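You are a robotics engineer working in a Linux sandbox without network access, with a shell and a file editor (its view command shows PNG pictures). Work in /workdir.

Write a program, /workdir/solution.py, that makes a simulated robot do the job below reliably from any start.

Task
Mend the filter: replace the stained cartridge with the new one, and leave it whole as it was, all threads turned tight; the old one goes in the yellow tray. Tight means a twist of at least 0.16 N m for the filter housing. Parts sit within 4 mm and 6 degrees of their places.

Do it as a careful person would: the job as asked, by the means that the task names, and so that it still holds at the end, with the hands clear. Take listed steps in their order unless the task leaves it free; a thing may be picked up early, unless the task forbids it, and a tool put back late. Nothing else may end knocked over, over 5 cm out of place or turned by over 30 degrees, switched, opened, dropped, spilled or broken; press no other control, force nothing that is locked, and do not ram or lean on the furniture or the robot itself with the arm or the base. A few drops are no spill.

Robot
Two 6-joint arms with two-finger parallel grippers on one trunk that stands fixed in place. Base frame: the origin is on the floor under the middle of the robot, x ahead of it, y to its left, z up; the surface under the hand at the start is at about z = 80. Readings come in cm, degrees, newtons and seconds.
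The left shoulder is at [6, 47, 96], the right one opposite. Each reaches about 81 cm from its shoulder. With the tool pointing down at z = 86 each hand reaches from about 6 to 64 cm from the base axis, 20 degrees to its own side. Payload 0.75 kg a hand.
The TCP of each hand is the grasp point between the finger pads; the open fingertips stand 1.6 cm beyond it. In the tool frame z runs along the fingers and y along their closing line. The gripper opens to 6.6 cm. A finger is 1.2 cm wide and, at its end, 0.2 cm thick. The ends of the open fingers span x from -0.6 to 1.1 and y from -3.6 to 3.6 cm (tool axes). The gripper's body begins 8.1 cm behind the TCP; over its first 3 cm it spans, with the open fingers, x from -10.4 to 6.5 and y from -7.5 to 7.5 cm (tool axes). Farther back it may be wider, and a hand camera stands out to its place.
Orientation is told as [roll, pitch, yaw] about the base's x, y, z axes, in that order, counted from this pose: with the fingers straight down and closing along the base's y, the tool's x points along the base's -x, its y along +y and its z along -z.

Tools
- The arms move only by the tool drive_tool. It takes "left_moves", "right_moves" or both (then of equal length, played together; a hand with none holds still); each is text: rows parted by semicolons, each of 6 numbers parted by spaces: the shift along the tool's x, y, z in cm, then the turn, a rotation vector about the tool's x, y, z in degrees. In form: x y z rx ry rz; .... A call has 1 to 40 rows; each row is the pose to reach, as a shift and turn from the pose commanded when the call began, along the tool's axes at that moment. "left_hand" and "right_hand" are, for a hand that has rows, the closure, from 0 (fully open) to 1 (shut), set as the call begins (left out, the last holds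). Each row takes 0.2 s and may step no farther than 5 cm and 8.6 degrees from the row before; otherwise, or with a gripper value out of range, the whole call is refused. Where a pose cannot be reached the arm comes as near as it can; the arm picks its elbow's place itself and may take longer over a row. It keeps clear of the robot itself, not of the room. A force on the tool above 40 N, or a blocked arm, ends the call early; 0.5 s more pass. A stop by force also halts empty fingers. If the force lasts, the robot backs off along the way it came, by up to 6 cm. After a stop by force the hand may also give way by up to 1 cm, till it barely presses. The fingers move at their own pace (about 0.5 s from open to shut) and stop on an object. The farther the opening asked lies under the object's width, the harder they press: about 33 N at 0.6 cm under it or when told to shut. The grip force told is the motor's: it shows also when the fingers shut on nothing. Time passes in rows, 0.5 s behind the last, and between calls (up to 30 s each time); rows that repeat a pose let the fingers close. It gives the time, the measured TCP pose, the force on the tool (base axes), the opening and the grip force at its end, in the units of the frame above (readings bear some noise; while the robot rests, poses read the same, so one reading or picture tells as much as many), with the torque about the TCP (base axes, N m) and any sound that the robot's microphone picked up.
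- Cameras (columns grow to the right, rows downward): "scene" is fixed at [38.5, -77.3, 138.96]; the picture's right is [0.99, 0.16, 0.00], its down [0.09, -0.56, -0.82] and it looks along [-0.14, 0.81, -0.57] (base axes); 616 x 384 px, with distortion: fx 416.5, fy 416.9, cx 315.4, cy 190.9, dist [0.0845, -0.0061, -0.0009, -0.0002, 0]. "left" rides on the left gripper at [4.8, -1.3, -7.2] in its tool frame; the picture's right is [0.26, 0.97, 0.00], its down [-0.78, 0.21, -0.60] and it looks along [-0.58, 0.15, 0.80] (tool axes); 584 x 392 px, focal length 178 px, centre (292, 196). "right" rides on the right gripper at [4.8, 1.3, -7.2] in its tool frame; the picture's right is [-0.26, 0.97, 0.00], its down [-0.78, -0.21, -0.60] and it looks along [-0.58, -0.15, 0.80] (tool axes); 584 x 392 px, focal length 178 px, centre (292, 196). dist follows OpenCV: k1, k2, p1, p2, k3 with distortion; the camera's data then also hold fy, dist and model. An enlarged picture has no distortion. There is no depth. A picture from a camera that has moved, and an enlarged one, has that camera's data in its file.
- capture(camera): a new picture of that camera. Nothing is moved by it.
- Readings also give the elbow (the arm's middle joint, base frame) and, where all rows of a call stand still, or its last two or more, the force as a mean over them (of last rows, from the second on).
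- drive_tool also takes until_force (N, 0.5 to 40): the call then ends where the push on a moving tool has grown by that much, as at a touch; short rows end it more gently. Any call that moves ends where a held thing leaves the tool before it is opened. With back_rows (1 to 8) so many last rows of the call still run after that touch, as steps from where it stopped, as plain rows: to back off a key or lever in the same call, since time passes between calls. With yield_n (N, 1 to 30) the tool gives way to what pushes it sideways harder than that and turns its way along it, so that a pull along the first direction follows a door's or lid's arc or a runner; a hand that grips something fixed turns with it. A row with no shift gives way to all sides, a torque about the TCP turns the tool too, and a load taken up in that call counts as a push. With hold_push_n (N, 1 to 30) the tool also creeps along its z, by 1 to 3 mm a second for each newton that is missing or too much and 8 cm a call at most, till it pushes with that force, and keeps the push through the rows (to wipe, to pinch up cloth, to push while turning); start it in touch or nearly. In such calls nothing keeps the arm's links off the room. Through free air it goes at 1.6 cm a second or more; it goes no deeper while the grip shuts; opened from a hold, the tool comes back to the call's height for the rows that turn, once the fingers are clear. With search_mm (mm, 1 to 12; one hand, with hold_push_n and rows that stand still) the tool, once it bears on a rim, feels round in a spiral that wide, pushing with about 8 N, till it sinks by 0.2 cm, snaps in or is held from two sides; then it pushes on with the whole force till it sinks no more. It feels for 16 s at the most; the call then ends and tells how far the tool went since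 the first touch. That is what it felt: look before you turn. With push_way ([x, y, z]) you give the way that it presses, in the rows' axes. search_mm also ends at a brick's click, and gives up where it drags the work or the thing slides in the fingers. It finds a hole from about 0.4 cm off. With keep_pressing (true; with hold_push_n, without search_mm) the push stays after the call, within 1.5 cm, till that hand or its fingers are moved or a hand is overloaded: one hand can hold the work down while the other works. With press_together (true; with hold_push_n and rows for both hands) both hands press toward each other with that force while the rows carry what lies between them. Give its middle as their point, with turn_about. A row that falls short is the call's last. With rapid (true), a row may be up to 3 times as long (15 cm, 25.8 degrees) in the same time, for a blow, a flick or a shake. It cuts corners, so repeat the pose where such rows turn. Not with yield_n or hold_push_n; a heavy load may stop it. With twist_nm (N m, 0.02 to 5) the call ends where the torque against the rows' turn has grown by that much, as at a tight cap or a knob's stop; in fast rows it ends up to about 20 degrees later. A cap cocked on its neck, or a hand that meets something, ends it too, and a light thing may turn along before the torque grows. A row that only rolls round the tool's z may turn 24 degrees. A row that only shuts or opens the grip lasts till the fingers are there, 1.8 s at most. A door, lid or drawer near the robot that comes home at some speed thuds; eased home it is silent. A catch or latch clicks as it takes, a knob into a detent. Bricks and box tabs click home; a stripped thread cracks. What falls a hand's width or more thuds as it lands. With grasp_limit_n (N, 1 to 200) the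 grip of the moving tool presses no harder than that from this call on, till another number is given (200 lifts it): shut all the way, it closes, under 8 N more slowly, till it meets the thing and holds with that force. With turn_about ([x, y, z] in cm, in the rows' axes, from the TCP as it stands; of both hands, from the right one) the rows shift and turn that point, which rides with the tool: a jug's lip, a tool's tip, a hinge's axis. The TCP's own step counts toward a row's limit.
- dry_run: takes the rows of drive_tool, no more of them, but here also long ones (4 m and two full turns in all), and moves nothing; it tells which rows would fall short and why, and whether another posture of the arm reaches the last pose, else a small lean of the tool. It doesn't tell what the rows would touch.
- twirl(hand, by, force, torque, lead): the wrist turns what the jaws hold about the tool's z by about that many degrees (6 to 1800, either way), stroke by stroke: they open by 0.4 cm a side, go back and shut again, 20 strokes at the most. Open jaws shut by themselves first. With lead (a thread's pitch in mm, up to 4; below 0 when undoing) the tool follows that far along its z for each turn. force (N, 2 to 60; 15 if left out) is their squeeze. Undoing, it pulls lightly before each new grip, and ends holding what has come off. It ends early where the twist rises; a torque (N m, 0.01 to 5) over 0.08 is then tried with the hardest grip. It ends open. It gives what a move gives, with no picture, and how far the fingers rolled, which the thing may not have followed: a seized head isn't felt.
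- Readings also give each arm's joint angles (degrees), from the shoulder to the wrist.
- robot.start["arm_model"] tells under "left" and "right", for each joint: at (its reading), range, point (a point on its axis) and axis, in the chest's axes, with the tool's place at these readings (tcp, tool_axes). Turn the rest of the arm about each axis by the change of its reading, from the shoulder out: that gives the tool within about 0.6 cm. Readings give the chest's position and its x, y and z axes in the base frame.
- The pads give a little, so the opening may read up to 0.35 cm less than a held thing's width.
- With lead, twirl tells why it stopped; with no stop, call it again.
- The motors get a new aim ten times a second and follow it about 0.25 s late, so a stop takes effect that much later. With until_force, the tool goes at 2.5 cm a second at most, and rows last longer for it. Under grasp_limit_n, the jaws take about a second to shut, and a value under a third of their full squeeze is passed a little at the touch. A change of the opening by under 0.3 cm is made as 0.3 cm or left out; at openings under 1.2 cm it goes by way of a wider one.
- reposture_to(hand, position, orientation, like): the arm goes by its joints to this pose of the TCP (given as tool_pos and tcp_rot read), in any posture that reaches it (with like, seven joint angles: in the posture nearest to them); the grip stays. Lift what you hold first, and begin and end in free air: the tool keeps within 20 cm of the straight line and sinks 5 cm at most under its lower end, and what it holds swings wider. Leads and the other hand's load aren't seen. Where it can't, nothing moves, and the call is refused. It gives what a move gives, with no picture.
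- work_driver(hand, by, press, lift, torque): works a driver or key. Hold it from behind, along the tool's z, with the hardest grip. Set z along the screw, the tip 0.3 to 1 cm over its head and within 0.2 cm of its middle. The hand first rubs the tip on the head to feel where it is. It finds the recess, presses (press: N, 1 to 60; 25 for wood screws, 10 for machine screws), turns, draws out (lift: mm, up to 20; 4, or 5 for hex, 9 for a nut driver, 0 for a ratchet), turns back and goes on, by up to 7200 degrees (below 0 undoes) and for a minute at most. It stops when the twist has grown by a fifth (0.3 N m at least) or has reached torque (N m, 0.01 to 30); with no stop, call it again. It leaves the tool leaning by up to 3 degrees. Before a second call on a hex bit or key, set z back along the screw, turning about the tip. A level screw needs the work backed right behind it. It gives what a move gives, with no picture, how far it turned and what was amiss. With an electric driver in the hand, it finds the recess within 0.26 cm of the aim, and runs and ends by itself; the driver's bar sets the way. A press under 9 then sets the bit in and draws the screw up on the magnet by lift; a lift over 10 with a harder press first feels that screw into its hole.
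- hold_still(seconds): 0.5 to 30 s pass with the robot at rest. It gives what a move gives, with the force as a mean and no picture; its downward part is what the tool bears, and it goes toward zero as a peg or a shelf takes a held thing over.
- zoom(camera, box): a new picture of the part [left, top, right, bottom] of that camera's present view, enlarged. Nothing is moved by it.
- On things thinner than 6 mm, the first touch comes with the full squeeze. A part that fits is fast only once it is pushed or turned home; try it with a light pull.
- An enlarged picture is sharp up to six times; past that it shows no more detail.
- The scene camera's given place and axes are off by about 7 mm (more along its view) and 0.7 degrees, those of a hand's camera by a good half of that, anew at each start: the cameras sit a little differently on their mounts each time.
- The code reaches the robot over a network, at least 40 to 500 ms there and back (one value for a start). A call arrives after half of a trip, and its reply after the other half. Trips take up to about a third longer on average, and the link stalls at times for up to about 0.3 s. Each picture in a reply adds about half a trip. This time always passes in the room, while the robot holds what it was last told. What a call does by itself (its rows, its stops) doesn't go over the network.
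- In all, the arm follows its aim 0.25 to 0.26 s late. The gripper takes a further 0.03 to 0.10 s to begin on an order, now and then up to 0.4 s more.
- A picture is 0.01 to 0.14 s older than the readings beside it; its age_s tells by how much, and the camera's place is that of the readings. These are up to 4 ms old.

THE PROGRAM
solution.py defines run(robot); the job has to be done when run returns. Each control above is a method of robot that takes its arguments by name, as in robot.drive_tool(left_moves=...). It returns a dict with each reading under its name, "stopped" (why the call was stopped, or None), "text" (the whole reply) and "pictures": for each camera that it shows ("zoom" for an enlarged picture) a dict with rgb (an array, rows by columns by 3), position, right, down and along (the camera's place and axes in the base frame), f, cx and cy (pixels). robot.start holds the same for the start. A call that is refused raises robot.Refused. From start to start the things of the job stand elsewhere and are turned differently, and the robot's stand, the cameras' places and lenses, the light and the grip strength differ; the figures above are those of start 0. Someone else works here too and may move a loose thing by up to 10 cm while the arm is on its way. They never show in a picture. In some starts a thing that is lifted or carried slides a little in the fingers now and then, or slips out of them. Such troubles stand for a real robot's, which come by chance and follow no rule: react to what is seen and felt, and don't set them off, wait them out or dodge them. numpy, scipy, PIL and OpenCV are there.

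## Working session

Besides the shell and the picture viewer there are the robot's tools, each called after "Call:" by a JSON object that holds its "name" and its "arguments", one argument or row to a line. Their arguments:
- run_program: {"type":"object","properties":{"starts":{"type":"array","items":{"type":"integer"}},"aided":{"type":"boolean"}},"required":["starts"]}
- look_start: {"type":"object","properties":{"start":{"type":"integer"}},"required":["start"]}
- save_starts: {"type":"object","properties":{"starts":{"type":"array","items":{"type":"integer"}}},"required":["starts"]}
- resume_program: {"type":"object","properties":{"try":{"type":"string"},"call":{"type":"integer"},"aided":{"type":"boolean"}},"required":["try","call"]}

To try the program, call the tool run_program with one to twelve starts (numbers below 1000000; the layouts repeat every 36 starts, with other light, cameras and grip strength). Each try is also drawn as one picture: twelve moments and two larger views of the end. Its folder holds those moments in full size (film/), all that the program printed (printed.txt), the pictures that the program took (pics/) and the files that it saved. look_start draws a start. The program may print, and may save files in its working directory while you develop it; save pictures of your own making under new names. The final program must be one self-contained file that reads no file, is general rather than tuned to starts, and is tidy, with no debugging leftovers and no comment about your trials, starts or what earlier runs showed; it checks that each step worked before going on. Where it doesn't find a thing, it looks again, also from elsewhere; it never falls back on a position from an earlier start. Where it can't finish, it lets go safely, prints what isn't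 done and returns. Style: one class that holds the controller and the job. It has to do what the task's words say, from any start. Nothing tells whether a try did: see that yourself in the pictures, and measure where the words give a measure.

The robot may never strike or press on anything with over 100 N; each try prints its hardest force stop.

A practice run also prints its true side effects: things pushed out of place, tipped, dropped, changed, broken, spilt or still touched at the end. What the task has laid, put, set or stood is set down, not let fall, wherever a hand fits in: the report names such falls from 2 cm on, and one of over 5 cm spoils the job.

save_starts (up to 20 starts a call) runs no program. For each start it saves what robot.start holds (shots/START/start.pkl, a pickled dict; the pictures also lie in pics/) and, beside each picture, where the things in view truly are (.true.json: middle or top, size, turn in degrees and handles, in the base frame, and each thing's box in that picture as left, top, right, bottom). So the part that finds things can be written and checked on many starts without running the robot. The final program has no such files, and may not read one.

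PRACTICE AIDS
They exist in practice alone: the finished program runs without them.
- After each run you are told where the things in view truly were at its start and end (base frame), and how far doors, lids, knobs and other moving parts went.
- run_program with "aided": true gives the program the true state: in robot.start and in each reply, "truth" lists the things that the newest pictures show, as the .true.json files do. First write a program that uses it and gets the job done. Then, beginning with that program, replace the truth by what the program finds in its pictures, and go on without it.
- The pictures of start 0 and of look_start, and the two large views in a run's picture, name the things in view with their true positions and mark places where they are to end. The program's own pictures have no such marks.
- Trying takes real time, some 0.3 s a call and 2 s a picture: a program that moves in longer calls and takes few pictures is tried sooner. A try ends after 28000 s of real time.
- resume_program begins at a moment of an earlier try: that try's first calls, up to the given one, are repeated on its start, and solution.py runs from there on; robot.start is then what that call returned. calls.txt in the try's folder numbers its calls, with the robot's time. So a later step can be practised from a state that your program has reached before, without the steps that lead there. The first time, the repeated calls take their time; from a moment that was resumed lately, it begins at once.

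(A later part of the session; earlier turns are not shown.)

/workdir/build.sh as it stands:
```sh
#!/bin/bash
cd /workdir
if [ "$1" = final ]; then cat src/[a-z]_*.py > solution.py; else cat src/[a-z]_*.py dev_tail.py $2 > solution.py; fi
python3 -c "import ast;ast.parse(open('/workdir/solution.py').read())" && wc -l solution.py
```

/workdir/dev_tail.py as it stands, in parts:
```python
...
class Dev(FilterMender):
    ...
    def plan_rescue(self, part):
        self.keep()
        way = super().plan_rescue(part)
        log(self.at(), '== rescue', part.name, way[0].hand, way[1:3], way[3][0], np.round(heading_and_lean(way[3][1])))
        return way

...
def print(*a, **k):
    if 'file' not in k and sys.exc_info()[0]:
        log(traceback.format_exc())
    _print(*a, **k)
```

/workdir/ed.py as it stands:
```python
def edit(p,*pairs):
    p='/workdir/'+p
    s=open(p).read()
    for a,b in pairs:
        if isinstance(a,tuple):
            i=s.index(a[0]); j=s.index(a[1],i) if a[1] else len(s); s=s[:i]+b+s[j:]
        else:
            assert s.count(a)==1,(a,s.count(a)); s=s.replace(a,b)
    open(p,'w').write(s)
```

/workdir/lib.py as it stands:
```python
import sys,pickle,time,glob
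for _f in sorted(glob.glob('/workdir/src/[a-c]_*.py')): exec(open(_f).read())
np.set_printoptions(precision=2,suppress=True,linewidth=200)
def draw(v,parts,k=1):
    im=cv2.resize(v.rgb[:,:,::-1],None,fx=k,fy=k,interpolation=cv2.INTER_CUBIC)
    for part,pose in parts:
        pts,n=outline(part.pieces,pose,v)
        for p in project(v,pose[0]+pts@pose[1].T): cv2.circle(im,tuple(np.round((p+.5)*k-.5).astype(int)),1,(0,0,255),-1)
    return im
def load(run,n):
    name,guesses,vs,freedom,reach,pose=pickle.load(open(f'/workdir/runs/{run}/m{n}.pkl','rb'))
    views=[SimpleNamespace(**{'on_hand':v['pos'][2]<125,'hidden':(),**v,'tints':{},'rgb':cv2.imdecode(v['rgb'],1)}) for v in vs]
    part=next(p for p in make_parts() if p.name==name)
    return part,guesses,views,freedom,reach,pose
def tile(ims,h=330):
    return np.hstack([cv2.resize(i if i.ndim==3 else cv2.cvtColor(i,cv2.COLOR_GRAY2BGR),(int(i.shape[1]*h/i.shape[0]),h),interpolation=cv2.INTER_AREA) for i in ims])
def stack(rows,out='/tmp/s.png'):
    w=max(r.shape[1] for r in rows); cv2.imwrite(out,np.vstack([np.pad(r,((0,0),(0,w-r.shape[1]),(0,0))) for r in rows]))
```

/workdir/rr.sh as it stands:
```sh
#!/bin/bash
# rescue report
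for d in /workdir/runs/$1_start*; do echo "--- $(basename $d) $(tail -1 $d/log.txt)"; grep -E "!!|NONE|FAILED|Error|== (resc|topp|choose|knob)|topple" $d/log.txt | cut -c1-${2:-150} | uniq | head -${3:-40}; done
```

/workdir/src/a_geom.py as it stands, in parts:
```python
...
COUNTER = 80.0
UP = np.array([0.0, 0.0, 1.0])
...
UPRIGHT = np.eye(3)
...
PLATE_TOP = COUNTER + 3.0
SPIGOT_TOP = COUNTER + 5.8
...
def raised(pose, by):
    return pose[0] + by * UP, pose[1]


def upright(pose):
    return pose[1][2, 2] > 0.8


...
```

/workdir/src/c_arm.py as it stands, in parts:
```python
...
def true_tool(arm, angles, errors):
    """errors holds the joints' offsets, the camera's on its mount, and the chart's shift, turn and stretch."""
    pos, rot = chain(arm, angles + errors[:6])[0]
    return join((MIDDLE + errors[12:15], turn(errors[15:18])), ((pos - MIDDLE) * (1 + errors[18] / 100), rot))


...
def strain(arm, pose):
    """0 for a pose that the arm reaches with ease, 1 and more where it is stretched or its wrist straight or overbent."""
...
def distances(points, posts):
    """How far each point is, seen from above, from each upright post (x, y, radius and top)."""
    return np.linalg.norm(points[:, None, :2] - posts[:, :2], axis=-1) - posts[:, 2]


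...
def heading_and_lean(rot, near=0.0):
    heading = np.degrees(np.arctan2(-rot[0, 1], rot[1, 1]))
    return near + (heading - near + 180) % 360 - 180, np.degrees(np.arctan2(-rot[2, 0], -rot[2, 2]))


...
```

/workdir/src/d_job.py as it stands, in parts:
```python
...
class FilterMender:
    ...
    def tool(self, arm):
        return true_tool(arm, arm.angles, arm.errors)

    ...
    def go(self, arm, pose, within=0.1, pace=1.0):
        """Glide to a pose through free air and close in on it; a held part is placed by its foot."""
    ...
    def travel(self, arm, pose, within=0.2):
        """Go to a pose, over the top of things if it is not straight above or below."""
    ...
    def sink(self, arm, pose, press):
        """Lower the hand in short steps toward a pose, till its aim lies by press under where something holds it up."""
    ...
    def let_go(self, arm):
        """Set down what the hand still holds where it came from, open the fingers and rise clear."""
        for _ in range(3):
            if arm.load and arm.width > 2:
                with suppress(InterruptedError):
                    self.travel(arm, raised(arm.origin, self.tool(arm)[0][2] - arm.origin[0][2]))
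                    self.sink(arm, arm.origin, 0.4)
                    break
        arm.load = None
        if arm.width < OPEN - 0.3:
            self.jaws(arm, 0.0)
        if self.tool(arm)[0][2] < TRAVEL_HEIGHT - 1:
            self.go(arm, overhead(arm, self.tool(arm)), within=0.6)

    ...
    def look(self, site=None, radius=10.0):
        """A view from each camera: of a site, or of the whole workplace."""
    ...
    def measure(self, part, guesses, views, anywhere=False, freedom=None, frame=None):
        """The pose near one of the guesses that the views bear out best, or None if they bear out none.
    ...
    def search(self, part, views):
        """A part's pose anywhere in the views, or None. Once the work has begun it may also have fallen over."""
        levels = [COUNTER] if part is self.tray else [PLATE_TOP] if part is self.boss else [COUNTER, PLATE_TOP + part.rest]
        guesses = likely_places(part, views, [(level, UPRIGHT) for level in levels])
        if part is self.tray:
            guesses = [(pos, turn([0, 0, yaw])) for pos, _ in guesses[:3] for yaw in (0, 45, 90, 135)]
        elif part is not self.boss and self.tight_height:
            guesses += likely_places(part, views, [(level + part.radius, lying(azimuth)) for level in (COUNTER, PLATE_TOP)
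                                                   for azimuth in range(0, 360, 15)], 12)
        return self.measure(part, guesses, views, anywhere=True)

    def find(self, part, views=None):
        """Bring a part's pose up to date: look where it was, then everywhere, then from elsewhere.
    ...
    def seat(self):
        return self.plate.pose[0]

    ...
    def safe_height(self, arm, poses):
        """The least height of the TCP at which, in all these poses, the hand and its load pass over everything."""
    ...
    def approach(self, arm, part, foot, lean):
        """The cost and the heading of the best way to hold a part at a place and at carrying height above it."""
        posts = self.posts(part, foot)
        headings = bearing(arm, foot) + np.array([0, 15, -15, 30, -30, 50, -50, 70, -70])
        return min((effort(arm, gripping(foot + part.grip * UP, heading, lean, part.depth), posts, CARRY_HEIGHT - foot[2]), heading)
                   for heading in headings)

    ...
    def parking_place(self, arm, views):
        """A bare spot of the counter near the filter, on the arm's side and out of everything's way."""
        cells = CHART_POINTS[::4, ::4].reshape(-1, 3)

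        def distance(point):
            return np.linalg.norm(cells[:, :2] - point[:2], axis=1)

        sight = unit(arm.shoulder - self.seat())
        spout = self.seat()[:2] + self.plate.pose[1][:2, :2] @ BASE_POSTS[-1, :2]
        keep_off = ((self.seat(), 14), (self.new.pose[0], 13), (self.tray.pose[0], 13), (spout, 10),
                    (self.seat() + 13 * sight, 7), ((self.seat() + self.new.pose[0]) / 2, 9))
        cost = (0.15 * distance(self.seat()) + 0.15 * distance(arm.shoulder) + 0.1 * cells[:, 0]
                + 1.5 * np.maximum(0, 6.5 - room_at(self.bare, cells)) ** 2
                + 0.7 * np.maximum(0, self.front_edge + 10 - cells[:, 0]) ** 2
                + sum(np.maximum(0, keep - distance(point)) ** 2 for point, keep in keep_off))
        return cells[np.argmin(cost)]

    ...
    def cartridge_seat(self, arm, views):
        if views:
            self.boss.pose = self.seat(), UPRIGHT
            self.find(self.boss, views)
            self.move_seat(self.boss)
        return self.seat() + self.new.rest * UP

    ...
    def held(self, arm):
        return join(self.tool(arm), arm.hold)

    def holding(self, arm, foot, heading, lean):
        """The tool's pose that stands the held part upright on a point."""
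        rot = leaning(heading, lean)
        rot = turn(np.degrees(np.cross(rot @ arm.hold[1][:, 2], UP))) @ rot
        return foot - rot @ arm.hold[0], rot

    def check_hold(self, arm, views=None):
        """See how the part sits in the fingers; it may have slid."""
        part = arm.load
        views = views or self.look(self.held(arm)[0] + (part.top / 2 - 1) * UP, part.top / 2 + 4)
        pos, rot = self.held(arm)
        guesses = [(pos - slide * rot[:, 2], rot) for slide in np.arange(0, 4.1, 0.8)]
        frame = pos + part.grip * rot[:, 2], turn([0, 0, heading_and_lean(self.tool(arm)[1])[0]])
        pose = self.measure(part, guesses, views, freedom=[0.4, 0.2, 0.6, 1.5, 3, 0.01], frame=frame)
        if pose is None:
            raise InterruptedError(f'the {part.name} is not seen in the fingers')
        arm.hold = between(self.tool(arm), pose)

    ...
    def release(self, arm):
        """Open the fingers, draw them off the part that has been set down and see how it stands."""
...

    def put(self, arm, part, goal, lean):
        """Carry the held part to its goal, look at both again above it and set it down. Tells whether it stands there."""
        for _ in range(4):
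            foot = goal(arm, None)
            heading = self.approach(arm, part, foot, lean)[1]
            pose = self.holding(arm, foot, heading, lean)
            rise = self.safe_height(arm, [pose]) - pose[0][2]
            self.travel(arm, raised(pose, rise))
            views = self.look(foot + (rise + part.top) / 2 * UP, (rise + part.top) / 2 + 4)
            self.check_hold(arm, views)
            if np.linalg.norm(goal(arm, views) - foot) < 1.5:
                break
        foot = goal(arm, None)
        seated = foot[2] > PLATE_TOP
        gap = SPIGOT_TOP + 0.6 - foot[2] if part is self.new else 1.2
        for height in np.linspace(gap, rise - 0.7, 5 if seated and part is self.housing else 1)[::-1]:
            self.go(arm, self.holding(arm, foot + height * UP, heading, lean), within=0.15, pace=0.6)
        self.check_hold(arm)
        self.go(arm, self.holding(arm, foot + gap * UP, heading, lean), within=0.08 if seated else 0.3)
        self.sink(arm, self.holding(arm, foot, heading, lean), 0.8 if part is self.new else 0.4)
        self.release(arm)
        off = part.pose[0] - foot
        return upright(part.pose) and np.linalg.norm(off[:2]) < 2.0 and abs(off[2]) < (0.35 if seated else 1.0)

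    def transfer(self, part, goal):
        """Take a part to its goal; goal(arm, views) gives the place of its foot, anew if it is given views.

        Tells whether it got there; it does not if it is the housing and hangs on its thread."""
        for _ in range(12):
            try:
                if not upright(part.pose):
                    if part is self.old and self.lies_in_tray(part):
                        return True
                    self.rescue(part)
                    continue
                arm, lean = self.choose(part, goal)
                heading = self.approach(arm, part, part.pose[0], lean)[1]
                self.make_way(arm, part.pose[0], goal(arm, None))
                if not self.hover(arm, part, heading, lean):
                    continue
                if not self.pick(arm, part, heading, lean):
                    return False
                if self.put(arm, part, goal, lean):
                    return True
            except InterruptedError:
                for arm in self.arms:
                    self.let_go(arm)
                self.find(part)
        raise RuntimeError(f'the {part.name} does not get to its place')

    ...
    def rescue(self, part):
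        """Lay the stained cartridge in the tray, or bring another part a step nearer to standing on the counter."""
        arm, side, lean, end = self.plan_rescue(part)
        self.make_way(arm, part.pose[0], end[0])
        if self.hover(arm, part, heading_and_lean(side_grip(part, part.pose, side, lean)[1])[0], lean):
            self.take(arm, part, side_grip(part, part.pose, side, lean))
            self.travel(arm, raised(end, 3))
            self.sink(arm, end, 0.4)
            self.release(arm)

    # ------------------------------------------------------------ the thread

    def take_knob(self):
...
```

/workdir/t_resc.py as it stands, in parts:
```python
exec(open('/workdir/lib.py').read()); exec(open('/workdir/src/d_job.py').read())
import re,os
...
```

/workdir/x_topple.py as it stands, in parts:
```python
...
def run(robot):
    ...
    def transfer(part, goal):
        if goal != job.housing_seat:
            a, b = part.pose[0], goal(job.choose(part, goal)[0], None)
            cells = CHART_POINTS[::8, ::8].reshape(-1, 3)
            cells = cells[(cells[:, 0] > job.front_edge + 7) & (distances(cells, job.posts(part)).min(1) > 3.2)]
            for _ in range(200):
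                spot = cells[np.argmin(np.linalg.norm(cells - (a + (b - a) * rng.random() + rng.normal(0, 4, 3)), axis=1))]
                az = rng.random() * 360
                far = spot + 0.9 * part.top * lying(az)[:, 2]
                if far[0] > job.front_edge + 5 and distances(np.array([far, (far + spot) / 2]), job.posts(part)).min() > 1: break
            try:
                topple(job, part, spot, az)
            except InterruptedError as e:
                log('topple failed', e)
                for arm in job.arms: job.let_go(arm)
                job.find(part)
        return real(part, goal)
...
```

Call:
{"name": "resume_program", "arguments": {
  "try": "026_start20",
  "call": 611,
  "aided": true
}}

```text
start 20: the program ran to its end; ended at 1498 s after 325 calls; force stops 0; side effects: wf candle is still touched; picture: runs/028_start20/film.png
truly, at the start (base frame, cm): cartridge middle [35.5, 17.6, 84.6], turned 17.0 degrees; filter housing middle [41.5, 5.0, 90.0], turned -90.0 degrees; stained cartridge middle [41.5, 5.0, 88.8], turned -90.0 degrees; scrap top [40.0, -17.5, 80.4], turned -88.0 degrees; water filter base middle [41.5, 1.2, 87.0], turned -90.0 degrees; yellow tray middle [40.0, -17.5, 81.1], turned -88.0 degrees; dial middle [60.0, 14.0, 84.8], turned to 0.0 degrees (shut 0.0, open 355.0); ginger root middle [58.5, 22.0, 81.1], turned -10.0 degrees; kitchen timer middle [60.0, 14.0, 81.7], turned -100.0 degrees; small rice bowl middle [48.2, 44.0, 82.8], turned -100.0 degrees; pepper mill's head middle [70.0, 10.0, 94.7], turned to 0.0 degrees (shut 0.0, open 360.0); small sauce bowl middle [59.5, 3.0, 82.5], turned -120.0 degrees; induction plate heat dial middle [61.4, 39.0, 83.7], turned to 210.0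 degrees (shut 210.0, open 0.0); pepper mill middle [70.0, 10.0, 86.1], turned -90.0 degrees; rice cooker heat dial middle [64.3, -8.8, 85.2], turned to 210.0 degrees (shut 210.0, open 0.0); mug middle [59.0, -26.0, 84.7], turned -120.0 degrees
truly, at the end (base frame, cm): cartridge middle [41.5, 5.0, 91.4], turned -36.0 degrees; filter housing middle [38.5, 30.5, 87.0], turned -155.0 degrees; stained cartridge middle [39.9, -17.2, 85.0], turned -123.0 degrees; scrap top [40.0, -17.5, 80.4], turned -88.0 degrees; water filter base middle [41.4, 1.3, 87.0], turned -89.0 degrees; small sauce bowl middle [59.6, 3.0, 82.5], turned -121.0 degrees; yellow tray middle [40.0, -17.5, 81.1], turned -88.0 degrees; dial middle [63.1, 15.6, 84.8], turned to 1.0 degrees (shut 0.0, open 355.0); kitchen timer middle [63.1, 15.6, 81.7], turned -128.0 degrees; ginger root middle [58.5, 22.0, 81.1], turned -10.0 degrees; rice cooker heat dial middle [64.3, -8.8, 85.2], turned to 210.0 degrees (shut 210.0, open 0.0); pepper mill's head middle [70.0, 10.0, 94.7], turned to 0.0 degrees (shut 0.0, open 360.0); pepper mill middle [70.0, 10.0, 86.1], turned -90.0 degrees; mug middle [59.0, -26.0, 84.7], turned -120.0 degrees; rice cooker middle [77.3, -10.2, 89.5], turned -96.0 degrees; rice cooker lid middle [77.3, -10.2, 101.5], turned -96.0 degrees
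truly, parts that move: dial turns from 0 (shut) to 355 (open) degrees: 0 at the start, 0 to 1 on the way, 1 at the end; pepper mill's head turns from 0 (shut) to 360 (open) degrees: 0 at the start, 0 to 0 on the way, 0 at the end; induction plate heat dial turns from 210 (shut) to 0 (open) degrees: 210 at the start, 210 to 210 on the way, 210 at the end; rice cooker heat dial turns from 210 (shut) to 0 (open) degrees: 210 at the start, 210 to 210 on the way, 210 at the end
```

```bash
cd /workdir && grep -E "##|!!" runs/028_start20/log.txt | sed 's/## *//; s/  */ /g; s/boss.*bias//' | paste - - - - | cut -c1-260;  grep "new cartridge OK" runs/028_start20/log.txt | sed 's/.*tilt//' | tr '\n' ' '
```

```text
off [0 0]  [-0. 0.1] 	x [ 0.14 0.02 0.02 0.08 -0.01 0.03 0.05 0.1 0.11] 	y [-0.11 0.19 0.09 -0.02 0.08 0. 0.06 -0.08 -0.1 ] 	z [ 1.74 1.38 0.96 0.84 0.24 -0.08 -0.08 -0.1 -0.09]
off [0.15 0.13]  [0.02 0.1 ] 	x [0.12 0.19 0.22 0.08 0.04 0.09 0.07 0.14 0.15 0.19] 	y [ 0.33 0.18 0.12 0.06 0.03 0.02 0.02 -0.08 -0.09 -0.12] 	z [ 1.8 1.4 1.27 0.94 0.62 0.12 -0.12 -0.11 -0.11 -0.11]
off [-0.13 0.15]  [-0. 0.18] 	x [-0.17 -0.18 -0.11 -0.08 -0.05 -0.05 -0.04 -0.01 0.06] 	y [ 0.31 0.25 0.14 0.04 0.05 0.01 -0. -0.02 -0.1 ] 	z [ 1.84 1.5 1.15 0.87 0.5 0.22 0.01 0. -0.01]
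off [-0.15 -0.13]  [-0.1 0.23] 	x [-0.22 -0.22 -0.14 -0.03 0.04 -0.02 0.05 0.08 0.11] 	y [ 0.12 0.09 -0.03 -0.07 -0.12 -0.06 -0.14 -0.18 -0.2 ] 	z [1.76 1.44 1.14 0.9 0.5 0.2 0.01 0. 0.01]
off [ 0.13 -0.15]  [-0.15 0.19] 	x [ 0.16 -0.01 0.07 0.11 0.1 0.08 0.13 0.15 0.17] 	y [-0.15 -0. -0.06 -0.12 -0.05 -0.04 -0.1 -0.12 -0.15] 	z [1.81 1.45 0.96 0.77 0.27 0.05 0.04 0.03 0.02]
off [0.27 0.22]  [-0.08 0.17] 	x [0.26 0.35 0.22 0.07 0.01 0.09 0.09 0.11 0.13] 	y [ 0.43 0.12 0.08 0.05 0.08 0.04 0. -0.02 -0.03] 	z [1.69 1.53 1.2 0.81 0.45 0.12 0.02 0.02 0.01]
off [-0.22 0.27]  [-0.13 0.23] 	x [-0.32 -0.22 -0.17 -0.08 -0.02 -0.07 -0.06 0. 0.1 ] 	y [ 0.45 0.38 0.26 0.12 0.04 0.12 0.12 0.01 -0.07] 	z [ 1.82 1.54 1.5 1.23 0.92 0.45 0.11 0.03 -0.03]
off [-0.27 -0.22]  [-0.14 0.24] 	x [-0.26 -0.12 -0.04 -0.04 -0.01 0.02 0.05 0.1 0.12] 	y [-0.17 -0.32 -0.17 -0.07 -0.06 -0.05 -0.1 -0.16 -0.18] 	z [1.68 1.72 1.13 0.91 0.43 0.03 0.02 0.02 0.02]
off [ 0.22 -0.27]  [-0.15 0.2 ] 	x [0.16 0.18 0.24 0.2 0.18 0.16 0.19 0.19 0.21] 	y [-0.02 -0.04 -0.14 -0.15 -0.18 -0.14 -0.15 -0.16 -0.2 ] 	z [1.81 1.45 1.15 0.64 0.48 0.03 0.02 0.01 0.02]
off [0.38 0.32]  [-0.14 0.17] 	x [0.49 0.33 0.52 0.69 0.77] 	y [0.37 0.51 0.27 0.17 0.04] 	z [1.86 1.53 1.51 1.5 1.48]
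off [-0.32 0.38]  [-0.14 0.18] 	x [-0.43 -0.28 -0.14 -0.09 0.03 0.05 0.05 0.06 0.11] 	y [ 0.47 0.48 0.28 0.17 0.11 0.08 0.05 0.04 -0.02] 	z [1.89 1.6 1.46 1.29 1.1 0.69 0.42 0.04 0.01]
off [-0.38 -0.32]  [-0.14 0.22] 	x [-0.17 -0.16 -0.22 -0.08 0.06 0. 0.05 0.07 0.11] 	y [-0.19 -0.26 -0.19 -0.16 -0.13 -0.06 -0.11 -0.12 -0.15] 	z [ 1.9 1.76 1.36 1.2 1. 0.24 -0.02 -0.02 -0.02]
off [ 0.32 -0.38]  [-0.09 0.15] 	x [0.42 0.42 0.53 0.7 0.73] 	y [-0.31 -0.25 -0.37 -0.57 -0.6 ] 	z [1.85 1.52 1.44 1.43 1.4 ]
off [0 0]  [-0.16 0.24] 	x [0.15 0.1 0.14 0.09 0.04 0.1 0.18 0.19 0.25] 	y [ 0.06 0.12 0.08 -0.06 -0.01 -0.03 -0.07 -0.12 -0.16] 	z [1.84 1.51 1.15 0.87 0.52 0.07 0.03 0.03 0.02]
0 1 1 1 1 1 1 1 1 1 1 2 3 1 1 4 
```

```bash
cd /workdir && cat > /tmp/e.py <<'EOF'
import sys; sys.path.insert(0,'/workdir')
from ed import edit
edit('src/d_job.py',
(("    def put(self","    def transfer("),'''    def carry(self, arm, part, goal, lean):
        """Bring the held part above its goal and look at both again. Gives the heading and the height above the goal."""
        for _ in range(4):
            foot = goal(arm, None)
            heading = self.approach(arm, part, foot, lean)[1]
            pose = self.holding(arm, foot, heading, lean)
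            rise = self.safe_height(arm, [pose]) - pose[0][2]
            self.travel(arm, raised(pose, rise))
            views = self.look(foot + (rise + part.top) / 2 * UP, (rise + part.top) / 2 + 4)
            self.check_hold(arm, views)
            if np.linalg.norm(goal(arm, views) - foot) < 1.5:
                return heading, rise
        raise InterruptedError(f'the place for the {part.name} does not stay where it is')

    def put(self, arm, part, goal, lean):
        """Set the held part down at its goal, trying a little aside if it rests on a rim. Tells whether it stands there."""
        for aside in 0.25 * np.array([(0, 0, 0), (-1, 0, 0), (1, 0, 0), (0, 1, 0), (0, -1, 0)]):
            heading, rise = self.carry(arm, part, goal, lean)
            foot = goal(arm, None) + aside
            seated = foot[2] > PLATE_TOP
            gap = SPIGOT_TOP + 0.6 - foot[2] if part is self.new else 1.2
            for height in np.linspace(gap, rise - 0.7, 5 if seated and part is self.housing else 1)[::-1]:
                self.go(arm, self.holding(arm, foot + height * UP, heading, lean), within=0.15, pace=0.6)
            self.check_hold(arm)
            self.go(arm, self.holding(arm, foot + gap * UP, heading, lean), within=0.08 if seated else 0.3)
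            self.sink(arm, self.holding(arm, foot, heading, lean), 0.8 if part is self.new else 0.4)
            if self.held(arm)[0][2] < foot[2] + 0.8:
                self.release(arm)
                off = part.pose[0] - foot
                return upright(part.pose) and np.linalg.norm(off[:2]) < 2.0 and abs(off[2]) < (0.35 if seated else 1.0)
        raise InterruptedError(f'the {part.name} does not go down')

'''),
("""            self.boss.pose = self.seat(), UPRIGHT
""","""            pos, rot = self.held(arm)
            for view in views:
                view.hidden = [*view.hidden, pos + self.new.points @ rot.T]
            self.boss.pose = self.seat(), UPRIGHT
"""),
("raised(arm.origin, self.tool(arm)[0][2] - arm.origin[0][2]))","raised(arm.origin, max(self.tool(arm)[0][2] - arm.origin[0][2], 2)))"),
("""            self.travel(arm, raised(end, 3))
""","""            self.travel(arm, raised(end, 3))
            if upright(self.held(arm)):
                self.check_hold(arm)
                end = self.holding(arm, np.r_[self.held(arm)[0][:2], COUNTER], *heading_and_lean(end[1]))
            self.go(arm, raised(end, 1.2), within=0.3)
"""),
("""        return self.measure(part, guesses, views, anywhere=True)

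    def find""","""        guesses = [(pos, rot) for pos, rot in guesses
                   if distances((pos + part.top / 2 * rot[:, 2])[None], self.clutter).min(initial=0) > -1]
        return self.measure(part, guesses, views, anywhere=True)

    def find"""),
("0.7 * np.maximum(0, self.front_edge + 10 - cells[:, 0]) ** 2","0.3 * np.maximum(0, self.front_edge + 14 - cells[:, 0]) ** 2"),
)
edit('dev_tail.py',("way[0].hand, way[1:3],","way[0].hand, way[1], round(way[2]),"))
edit('x_topple.py',("job.front_edge + 7)","job.front_edge + 11)"),("job.front_edge + 5 and","job.front_edge + 9 and"))
EOF
python3 /tmp/e.py; OMP_NUM_THREADS=1 python3 t_resc.py '02[13]_start*' 0 0 2>&1 | grep -vE "sta |new " | paste - - - | cut -c1-150
```

```text
multiprocessing.pool.RemoteTraceback: 	"""	Traceback (most recent call last):
  File "/workdir/t_resc.py", line 52, in one	    return '\n'.join(out)+' t%.0f'%t	                                   ^
UnboundLocalError: cannot access local variable 't' where it is not associated with a value	"""	
The above exception was the direct cause of the following exception:		Traceback (most recent call last):
  File "/workdir/t_resc.py", line 55, in <module>	    for o in p.imap(one,sorted(glob.glob('runs/'+sys.argv[1]))): print(o)	             ~~~~~~^^^^^^^
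```

```bash
cd /workdir && sed -i "s/+' t%.0f'%t//" t_resc.py; OMP_NUM_THREADS=1 python3 t_resc.py '02[13]_start*' 0 0 2>&1 | grep -vE "sta " | paste - - - - | tr -s ' \t' ' ' | cut -c1-170
```

```text
021_start1 [36. -5.] edge -12.4 hou r5(+15,-30|9) [ 11. -19.] h[16 17 3] new l20(+0,+0|1) [0. 0.] h[4 8 8] hou r5(-30,+14|9) [0. 0.] h[ 4 17 16]
021_start10 [46. -5.] edge -12.5 hou r25(+30,+15|23) [ 12. -19.] h[16 17 4] new l35(+50,+0|10) [0. 0.] h[4 8 8] hou r25(+15,+30|23) [0. 0.] h[ 4 17 16]
021_start3 [36. 10.] edge -12.2 hou l0(+0,+50|4) [10. 10.] h[16 16 3] new l0(+70,+0|11) [0. 0.] h[4 9 8] hou l0(+50,+0|4) [0. 0.] h[ 4 16 16]
021_start5 [36. -0.] edge -12.5 hou l15(+0,+0|3) [ 6. 13.] h[16 16 3] new l15(+0,+15|2) [0. 0.] h[ 4 12 8] hou l15(+0,+0|3) [0. 0.] h[ 4 16 16]
021_start6 [36. -0.] edge -12.6 hou l15(+0,+50|7) [ 1. 29.] h[16 16 4] new l10(+30,+0|4) [0. 0.] h[4 8 8] hou l15(+50,+0|7) [0. 0.] h[ 4 16 16]
021_start7 [37. -0.] edge -12.1 hou l20(+0,+70|6) [-0. 32.] h[16 16 13] new l10(-29,+0|32) [0. 0.] h[4 8 8] hou l20(+70,+0|6) [0. 0.] h[12 16 16]
021_start8 [41. 5.] edge -12.5 hou l15(+0,+0|0) [ 1. 22.] h[16 16 3] new l10(+15,+0|3) [0. 0.] h[4 8 8] hou l15(+0,+0|0) [0. 0.] h[ 4 16 16]
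021_start9 [46. 10.] edge -12.7 hou l15(+0,+0|0) [ 1. 24.] h[16 16 3] new l10(+30,+0|25) [0. 0.] h[13 13 8] hou l15(+0,+0|0) [0. 0.] h[ 4 16 16]
023_start1 [36. -5.] edge -12.3 hou r5(+15,-50|14) [ 11. -19.] h[16 17 3] new l20(+0,+0|1) [0. 0.] h[4 8 8] hou r5(-50,+15|13) [0. 0.] h[ 4 17 16]
023_start12 [42. 10.] edge -13.3 hou l5(+0,+50|6) [ 0. 30.] h[16 16 3] new l0(+30,+0|9) [0. 0.] h[13 13 8] hou l5(+50,+0|6) [0. 0.] h[ 4 16 16]
023_start16 [46. -5.] edge -12.6 hou l40(+0,+50|14) [ 1. 24.] h[16 16 3] new l35(+50,+0|6) [0. 0.] h[4 8 8] hou l45(+70,+0|7) [0. 0.] h[ 4 16 16]
023_start23 [41. 5.] edge -12.4 hou l15(+0,+15|4) [ 9. 11.] h[16 16 12] new l10(+30,+0|3) [0. 0.] h[12 12 8] hou l15(+15,+0|4) [0. 0.] h[12 16 16]
023_start24 [42. 10.] edge -12.2 hou l5(+0,+0|3) [ 6. 13.] h[16 16 3] new l0(+70,+0|8) [0. 0.] h[4 9 8] hou l5(+0,+0|3) [0. 0.] h[ 4 16 16]
023_start3 [36. 10.] edge -12.0 hou l0(+0,+50|5) [10. 10.] h[16 16 3] new l15(+0,+0|1) [0. 0.] h[ 4 10 8] hou l0(+50,+0|4) [0. 0.] h[ 4 16 16]
023_start30 [46. 10.] edge -12.6 hou l15(+0,+15|2) [ 1. 28.] h[16 16 3] new l10(+15,+0|6) [0. 0.] h[4 8 8] hou l15(+15,+0|2) [0. 0.] h[ 4 16 16]
023_start33 [36. 5.] edge -12.1 hou l5(+0,+0|0) [ 1. 25.] h[16 16 3] new l0(-30,+0|3) [0. 0.] h[4 8 8] hou l5(+0,+0|1) [0. 0.] h[ 4 16 16]
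```

```bash
cd /workdir && ./build.sh dev x_topple.py
```

```text
1552 solution.py
```

Call:
{"name": "run_program", "arguments": {
  "starts": [20,11],
  "aided": true
}}

```text
start 20: the program ran to its end; ended at 326 s after 165 calls; force stops 0; side effects: none; picture: runs/029_start20/film.png
truly, at the start (base frame, cm): cartridge middle [35.5, 17.6, 84.6], turned 17.0 degrees; filter housing middle [41.5, 5.0, 90.0], turned -90.0 degrees; stained cartridge middle [41.5, 5.0, 88.8], turned -90.0 degrees; scrap top [40.0, -17.5, 80.4], turned -88.0 degrees; water filter base middle [41.5, 1.2, 87.0], turned -90.0 degrees; yellow tray middle [40.0, -17.5, 81.1], turned -88.0 degrees; dial middle [60.0, 14.0, 84.8], turned to 0.0 degrees (shut 0.0, open 355.0); ginger root middle [58.5, 22.0, 81.1], turned -10.0 degrees; kitchen timer middle [60.0, 14.0, 81.7], turned -100.0 degrees; small rice bowl middle [48.2, 44.0, 82.8], turned -100.0 degrees; pepper mill's head middle [70.0, 10.0, 94.7], turned to 0.0 degrees (shut 0.0, open 360.0); small sauce bowl middle [59.5, 3.0, 82.5], turned -120.0 degrees; induction plate heat dial middle [61.4, 39.0, 83.7], turned to 210.0 degrees (shut 210.0, open 0.0); pepper mill middle [70.0, 10.0, 86.1], turned -90.0 degrees; rice cooker heat dial middle [64.3, -8.8, 85.2], turned to 210.0 degrees (shut 210.0, open 0.0); mug middle [59.0, -26.0, 84.7], turned -120.0 degrees
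truly, at the end (base frame, cm): cartridge middle [35.5, 17.6, 84.6], turned 17.0 degrees; filter housing middle [51.9, 16.9, 83.0], turned -174.0 degrees; stained cartridge middle [41.5, 5.0, 88.8], turned -90.0 degrees; scrap top [40.0, -17.5, 80.4], turned -88.0 degrees; yellow tray middle [40.0, -17.5, 81.1], turned -88.0 degrees; water filter base middle [41.5, 1.2, 87.0], turned -90.0 degrees; small rice bowl middle [48.2, 44.0, 82.8], turned -100.0 degrees; dial middle [60.0, 14.0, 84.8], turned to 0.0 degrees (shut 0.0, open 355.0); ginger root middle [58.5, 22.0, 81.1], turned -10.0 degrees; mug middle [59.0, -26.0, 84.7], turned -120.0 degrees; kitchen timer middle [60.0, 14.0, 81.7], turned -100.0 degrees; rice cooker heat dial middle [64.3, -8.8, 85.2], turned to 210.0 degrees (shut 210.0, open 0.0); small sauce bowl middle [59.5, 3.0, 82.5], turned -120.0 degrees; striped tea towel middle [41.1, -44.7, 80.1], its own corners [[29.8, -31.2, 80.1], [29.4, -57.0, 80.1], [51.6, -57.7, 80.3], [52.1, -32.0, 80.1]], 100% lying open; induction plate heat dial middle [61.4, 39.0, 83.7], turned to 210.0 degrees (shut 210.0, open 0.0); pepper mill's head middle [70.0, 10.0, 94.7], turned to 0.0 degrees (shut 0.0, open 360.0)
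truly, parts that move: dial turns from 0 (shut) to 355 (open) degrees: 0 at the start, 0 to 0 on the way, 0 at the end; pepper mill's head turns from 0 (shut) to 360 (open) degrees: 0 at the start, 0 to 0 on the way, 0 at the end; induction plate heat dial turns from 210 (shut) to 0 (open) degrees: 210 at the start, 210 to 210 on the way, 210 at the end; rice cooker heat dial turns from 210 (shut) to 0 (open) degrees: 210 at the start, 210 to 210 on the way, 210 at the end; kettle switch turns from 0 (shut) to 14 (open) degrees: 0 at the start, 0 to 0 on the way, 0 at the end; kettle lid turns from 0 (shut) to 82 (open) degrees: -0 at the start, -0 to -0 on the way, -0 at the end
Stopped: the right hand falls short. Not done: unscrew the housing and set it aside; put the stained cartridge in the tray; fit the new cartridge; put the housing back; screw the housing tight.

start 11: the program ran to its end; ended at 902 s after 658 calls; force stops 1, the hardest at 40 N; side effects: none; picture: runs/029_start11/film.png
truly, at the start (base frame, cm): cartridge middle [43.6, 9.5, 84.6], turned 94.0 degrees; filter housing middle [36.5, -5.0, 90.0], turned -90.0 degrees; stained cartridge middle [36.5, -5.0, 88.8], turned -90.0 degrees; scrap top [35.0, -27.5, 80.4], turned -88.0 degrees; water filter base middle [36.5, -8.8, 87.0], turned -90.0 degrees; yellow tray middle [35.0, -27.5, 81.1], turned -88.0 degrees; dial middle [55.0, 4.0, 84.8], turned to 0.0 degrees (shut 0.0, open 355.0); kitchen timer middle [55.0, 4.0, 81.7], turned -100.0 degrees; ginger root middle [53.5, 12.0, 81.1], turned -10.0 degrees; rice cooker heat dial middle [59.3, -18.8, 85.2], turned to 210.0 degrees (shut 210.0, open 0.0); small sauce bowl middle [54.5, -7.0, 82.5], turned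 -120.0 degrees; mug middle [54.0, -36.0, 84.7], turned -120.0 degrees; pepper mill's head middle [65.0, 0.0, 94.7], turned to 0.0 degrees (shut 0.0, open 360.0); small rice bowl middle [43.2, 34.0, 82.8], turned -100.0 degrees; rice cooker lid middle [72.3, -20.1, 101.5], turned -96.0 degrees; induction plate heat dial middle [56.4, 29.0, 83.7], turned to 210.0 degrees (shut 210.0, open 0.0)
truly, at the end (base frame, cm): cartridge middle [43.6, 9.5, 84.6], turned 94.0 degrees; filter housing middle [36.5, -5.0, 90.6], turned -12.0 degrees; stained cartridge middle [36.5, -5.0, 88.8], turned -90.0 degrees; scrap top [35.0, -27.5, 80.4], turned -88.0 degrees; water filter base middle [36.5, -8.8, 87.0], turned -90.0 degrees; dial middle [55.0, 4.0, 84.8], turned to 0.0 degrees (shut 0.0, open 355.0); small sauce bowl middle [54.5, -7.0, 82.5], turned -120.0 degrees; pepper mill's head middle [65.0, 0.0, 94.7], turned to 0.0 degrees (shut 0.0, open 360.0); kitchen timer middle [55.0, 4.0, 81.7], turned -100.0 degrees; yellow tray middle [35.0, -27.5, 81.1], turned -88.0 degrees; rice cooker heat dial middle [59.5, -18.3, 85.2], turned to 210.0 degrees (shut 210.0, open 0.0); small rice bowl middle [43.2, 34.0, 82.8], turned -100.0 degrees; ginger root middle [53.5, 12.0, 81.1], turned -10.0 degrees; pepper mill middle [65.0, 0.0, 86.1], turned -90.0 degrees; induction plate heat dial middle [56.4, 29.0, 83.7], turned to 210.0 degrees (shut 210.0, open 0.0); rice cooker lid middle [72.9, -19.9, 101.5], turned -97.0 degrees
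truly, parts that move: dial turns from 0 (shut) to 355 (open) degrees: 0 at the start, 0 to 0 on the way, 0 at the end; rice cooker heat dial turns from 210 (shut) to 0 (open) degrees: 210 at the start, 210 to 210 on the way, 210 at the end; pepper mill's head turns from 0 (shut) to 360 (open) degrees: 0 at the start, 0 to 0 on the way, 0 at the end; induction plate heat dial turns from 210 (shut) to 0 (open) degrees: 210 at the start, 210 to 210 on the way, 210 at the end
Stopped: the housing does not get to its place. Not done: unscrew the housing and set it aside; put the stained cartridge in the tray; fit the new cartridge; put the housing back; screw the housing tight.
The right hand could not withdraw: stopped in row 17 (right hand): the arm was blocked; the commanded pose is now the measured one.
```

```bash
cd /workdir && ./rr.sh 029 150
```

```text
--- 029_start11 cpu 62.267485999 calls 658 clock 902.0
[39 t84] == knob right (0, 80)
[108 t225] == choose housing right 5 [ 47.5 -24.5  80. ]
[108 t225] == choose housing right 5 [ 48. -19.  80.]
  !! STOP 131 stopped in row 9 (right hand): the force on the tool passed its limit at 40 N (the readings are from after the stop); the commanded pose
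topple failed stopped in row 9 (right hand): the force on the tool passed its limit at 40 N (the readings are from after the stop); the commanded pose
[151 t287] == choose housing right 5 [ 47.5 -24.5  80. ]
[160 t296] == choose housing right 5 [ 47.5 -24.5  80. ]
[188 t326] == choose housing right 5 [ 47.5 -24.5  80. ]
[241 t391] == choose housing right 5 [ 47.5 -24.5  80. ]
[293 t454] == choose housing right 5 [ 47.5 -24.5  80. ]
[339 t511] == choose housing right 5 [ 47.5 -24.5  80. ]
[392 t575] == choose housing right 5 [ 47.5 -24.5  80. ]
[410 t596] == choose housing right 5 [ 47.5 -24.5  80. ]
[462 t659] == choose housing right 5 [ 47.5 -24.5  80. ]
[515 t724] == choose housing right 5 [ 47.5 -24.5  80. ]
[532 t743] == choose housing right 5 [ 47.5 -24.5  80. ]
[578 t799] == choose housing right 5 [ 47.5 -24.5  80. ]
    raise RuntimeError(f'the {part.name} does not get to its place')
RuntimeError: the housing does not get to its place
  !! STOP 658 stopped in row 17 (right hand): the arm was blocked; the commanded pose is now the measured one
    raise InterruptedError(reply['stopped'])
InterruptedError: stopped in row 17 (right hand): the arm was blocked; the commanded pose is now the measured one
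--- 029_start20 cpu 44.389916013 calls 165 clock 325.5
[40 t89] == knob left (0, 80)
[116 t246] == choose housing left 15 [42.5 28.5 80. ]
[116 t246] == choose housing left 15 [45. 22. 80.]
[150 t299] m16 housing NONE [45.8  21.57 80.23] ax [ 0. -0.] [0.01 0.02 0.1 ] T [51.9, 16.9] z79.0 yaw-174.0 tilt91
[153 t299] == toppled housing [50.82 23.95 83.29] [ 0.13 -0.99 -0.03] T [51.9, 16.9] z79.0 yaw-174.0 tilt91
[153 t299] == rescue housing left 1 -2 [38.   33.   83.76] [-30.  -0.]
  !! 154 right hand out of reach, approached as far as the arm can: row 10 (row 10: the arm would meet the other arm; short by 0.4 cm and 0.0 degrees)
[159 t311] == rescue housing left 1 -1 [38.   33.   83.76] [-30.  -0.]
  !! 160 right hand out of reach, approached as far as the arm can: row 1 (row 1: the arm would meet the other arm; short by 0.9 cm and 1.0 degrees)
  !! 162 right hand out of reach, approached as far as the arm can: row 2 (row 2: the arm would meet the other arm; short by 0.3 cm and 0.0 degrees)
    raise InterruptedError(f'the {arm.hand} hand falls short')
InterruptedError: the right hand falls short
    raise InterruptedError(f'the {arm.hand} hand falls short')
InterruptedError: the right hand falls short
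```

```bash
cd /workdir && awk -F'[][ ]' '($2>=120 && $2<=215)||/STOP/' runs/029_start11/log.txt | grep -vE "  fix|  dr " | cut -c1-175 | head -40; tail -22 runs/029_start11/log.txt | grep " go " | cut -c1-150; echo; awk -F'[][ ]' '($2>=135)' runs/029_start20/log.txt | grep " go " | cut -c1-150
```

```text
[127 t252] m15 housing OK [36.45 -4.98 96.27] ax [ 0.46 -1.3 ] [0.94 0.74 0.86] T [36.5, -5.1] z96.3 yaw-11.0 tilt1
[128 t258]   go r [ 48.04 -18.92 106.36] [19.  4.] n 1 err [-0.04  0.12 -0.15] 0.27 F [2.8, 1.5, 0.1]
[130 t261]   go r [ 48.04 -18.92  93.2 ] [19.  4.] n 2 err [0.11 0.07 0.05] 0.34 F [2.7, 2.0, -0.5]
  !! STOP 131 stopped in row 9 (right hand): the force on the tool passed its limit at 40 N (the readings are from after the stop); the commanded pose is now the measured one
[147 t287]   jaws 0.0 6.6 0.1 moved [-0.01  0.    0.  ] F [8.0, 11.4, 8.3] T [0.07, -0.08, -0.02]
[151 t287] m16 housing OK [36.5  -5.03 83.56] ax [-0.  0.] [0.84 0.82 0.99] T [36.5, -5.0] z83.6 yaw-12.0 tilt0
[151 t287] == choose housing right 5 [ 47.5 -24.5  80. ]
[160 t296] m17 housing OK [36.51 -5.02 83.55] ax [-0.  0.] [0.83 0.82 1.  ] T [36.5, -5.0] z83.6 yaw-12.0 tilt0
[160 t296] == choose housing right 5 [ 47.5 -24.5  80. ]
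[177 t318]   go r [ 36.49  -5.07 101.45] [69.  5.] n 17 err [0.19 0.14 0.63] 11.62 F [10.3, 14.6, 8.4]
[180 t318] m18 housing OK [36.5  -5.01 83.56] ax [-0.  0.] [0.84 0.82 1.  ] T [36.5, -5.0] z83.6 yaw-12.0 tilt0
[188 t326] m19 housing OK [36.51 -4.99 83.55] ax [-0.  0.] [0.82 0.83 0.99] T [36.5, -5.0] z83.6 yaw-12.0 tilt0
[188 t326] == choose housing right 5 [ 47.5 -24.5  80. ]
[205 t349]   go r [ 36.49  -5.05 101.45] [69.  5.] n 17 err [ 0.17  0.4  -1.34] 13.58 F [8.4, 12.1, 5.0]
[208 t349] m20 housing OK [36.52 -5.   83.55] ax [0. 0.] [0.82 0.83 1.  ] T [36.5, -5.0] z83.6 yaw-12.0 tilt0
  !! STOP 658 stopped in row 17 (right hand): the arm was blocked; the commanded pose is now the measured one

[139 t284]   go l [ 45.1   21.93 105.74] [-18.  15.] n 1 err [-0.14 -0.15  0.34] 0.69 F [0.8, -0.9, -0.8]
[142 t290]   go l [45.1  21.93 93.31] [-18.  15.] n 3 err [-0.06 -0.09  0.14] 0.16 F [0.4, -0.6, -1.2]
[143 t293]   go l [46.11 16.7  90.36] [-22.  -3.] n 1 err [-0.   -0.08 -0.29] 0.49 F [1.2, 0.0, -1.6]
[145 t296]   go l [ 46.13  16.61 101.  ] [-22.  -3.] n 1 err [-0.09 -0.03  0.34] 0.45 F [-5.2, 5.1, -3.0]
[164 t322]   go l [ 28.2   20.75 101.57] [-50.  35.] n 1 err [0.01 0.07 0.78] 1.34 F [0.5, -0.9, 1.5]
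[165 t326]   go r [ 29.93 -11.71 101.57] [56. 35.] n 1 err [0.18 0.23 1.51] 2.51 F [1.7, 2.7, 0.8]
```

View /workdir/runs/029_start11/film.png

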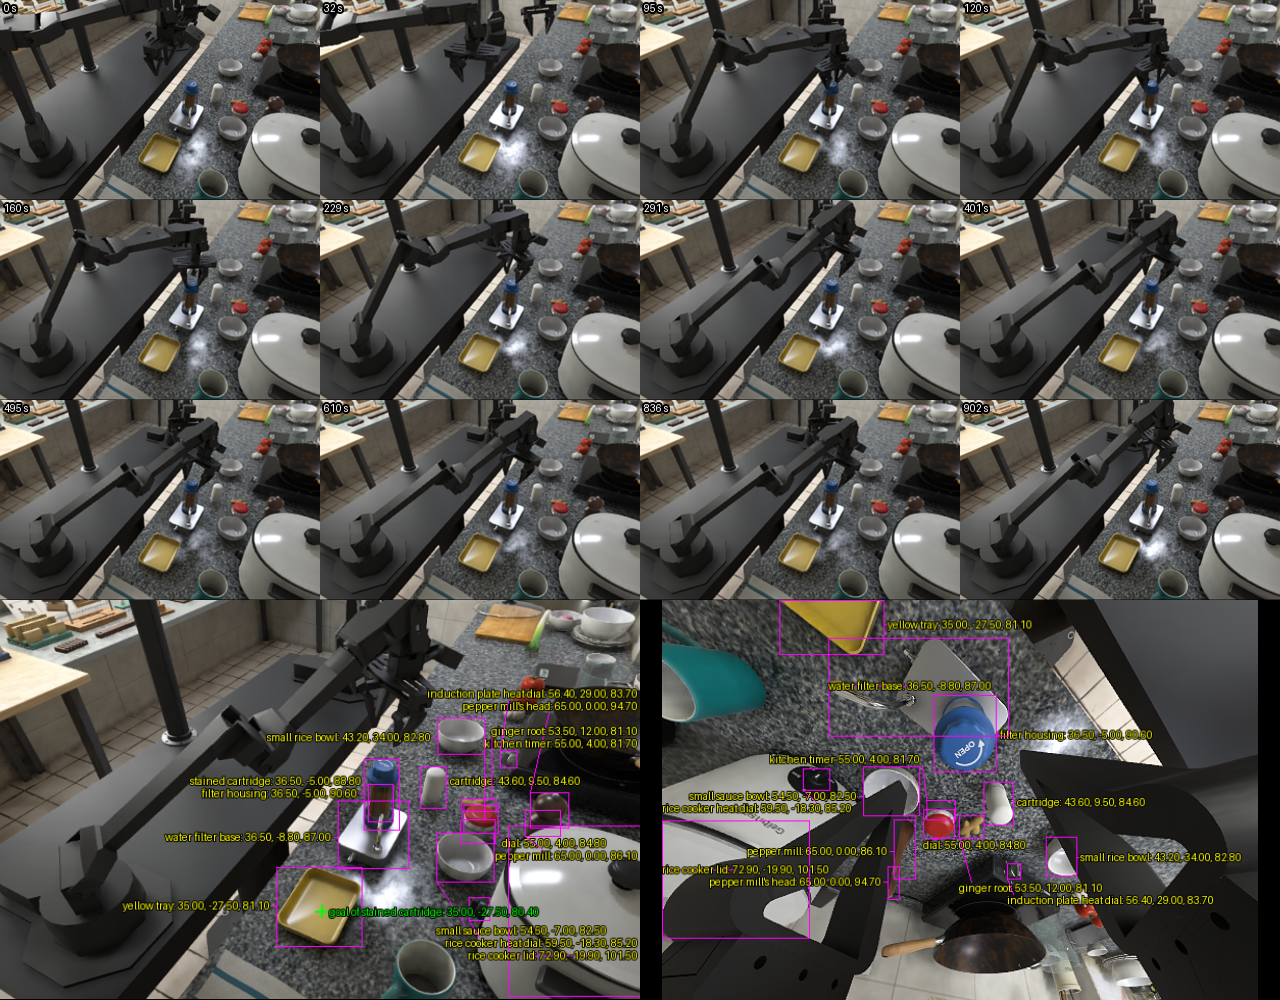

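```bash
cd /workdir && cat > /tmp/z.py <<'EOF'
exec(open('/workdir/lib.py').read())
for n in (108,151,160,188):
    s=pickle.load(open(f'runs/029_start11/state{n}.pkl','rb')); a=s['arms'][1]
    print(n,a.angles,a.aim,true_tool(a,a.angles,a.errors)[0],'err',a.errors[:6],'origin',a.origin and a.origin[0], a.origin and strain(a,raised(a.origin,12.8)))
EOF
python3 /tmp/z.py; awk -F'[][ ]' '($2>=131 && $2<=160)' runs/029_start11/log.txt | cut -c1-175 | head -24;  sed -n '131,137p' runs/029_start11/calls.txt
```

```text
108 [53.75 35.84 53.33 -0.85 92.82 -0.9 ] [53.78 34.42 52.87 -0.81 92.7  -0.71] [36.5  -5.08 97.22] err [-0.19 -0.05 -0.14  0.69 -1.31  0.05] origin None None
151 [ 53.54  53.08   2.93  -0.25 127.73 -15.17] [ 53.15  57.91 -12.37   1.23 129.75 -14.96] [ 36.23  -5.46 106.06] err [-0.15 -0.11  0.31  0.72 -1.7   0.11] origin [36.55 -4.94 93.3 ] 0.5582774535522428
160 [ 53.6   55.92   2.72  -0.77 127.85 -15.13] [ 53.14  72.56 -32.48   1.23 135.01 -15.05] [ 36.56  -5.17 103.59] err [-0.15 -0.11  0.37  0.73 -1.76  0.1 ] origin [36.55 -4.94 93.3 ] 0.5488378971608721
188 [ 53.78  59.69   2.88  -1.71 127.78 -15.1 ] [ 53.19  79.18 -39.15   1.23 135.05 -14.98] [ 36.88  -4.92 100.08] err [-0.16 -0.1   0.39  0.73 -1.78  0.1 ] origin [36.55 -4.94 93.3 ] 0.5492737954738511
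[147 t287]   jaws 0.0 6.6 0.1 moved [-0.01  0.    0.  ] F [8.0, 11.4, 8.3] T [0.07, -0.08, -0.02]
[150 t287]   fix r [0.05 0.01 0.03] [-0.05 -0.06  0.06] sp 0.03
[151 t287] m16 housing OK [36.5  -5.03 83.56] ax [-0.  0.] [0.84 0.82 0.99] T [36.5, -5.0] z83.6 yaw-12.0 tilt0
[151 t287] == choose housing right 5 [ 47.5 -24.5  80. ]
[159 t296]   fix r [ 0.03 -0.07  0.02] [-0.09 -0.03  0.14] sp 0.03
[160 t296] m17 housing OK [36.51 -5.02 83.55] ax [-0.  0.] [0.83 0.82 1.  ] T [36.5, -5.0] z83.6 yaw-12.0 tilt0
[160 t296] == choose housing right 5 [ 47.5 -24.5  80. ]
131 263.7 s drive_tool
132 266.4 s drive_tool
133 267.6 s drive_tool
134 268.8 s drive_tool
135 270.0 s drive_tool
136 271.2 s drive_tool
137 275.2 s drive_tool
```

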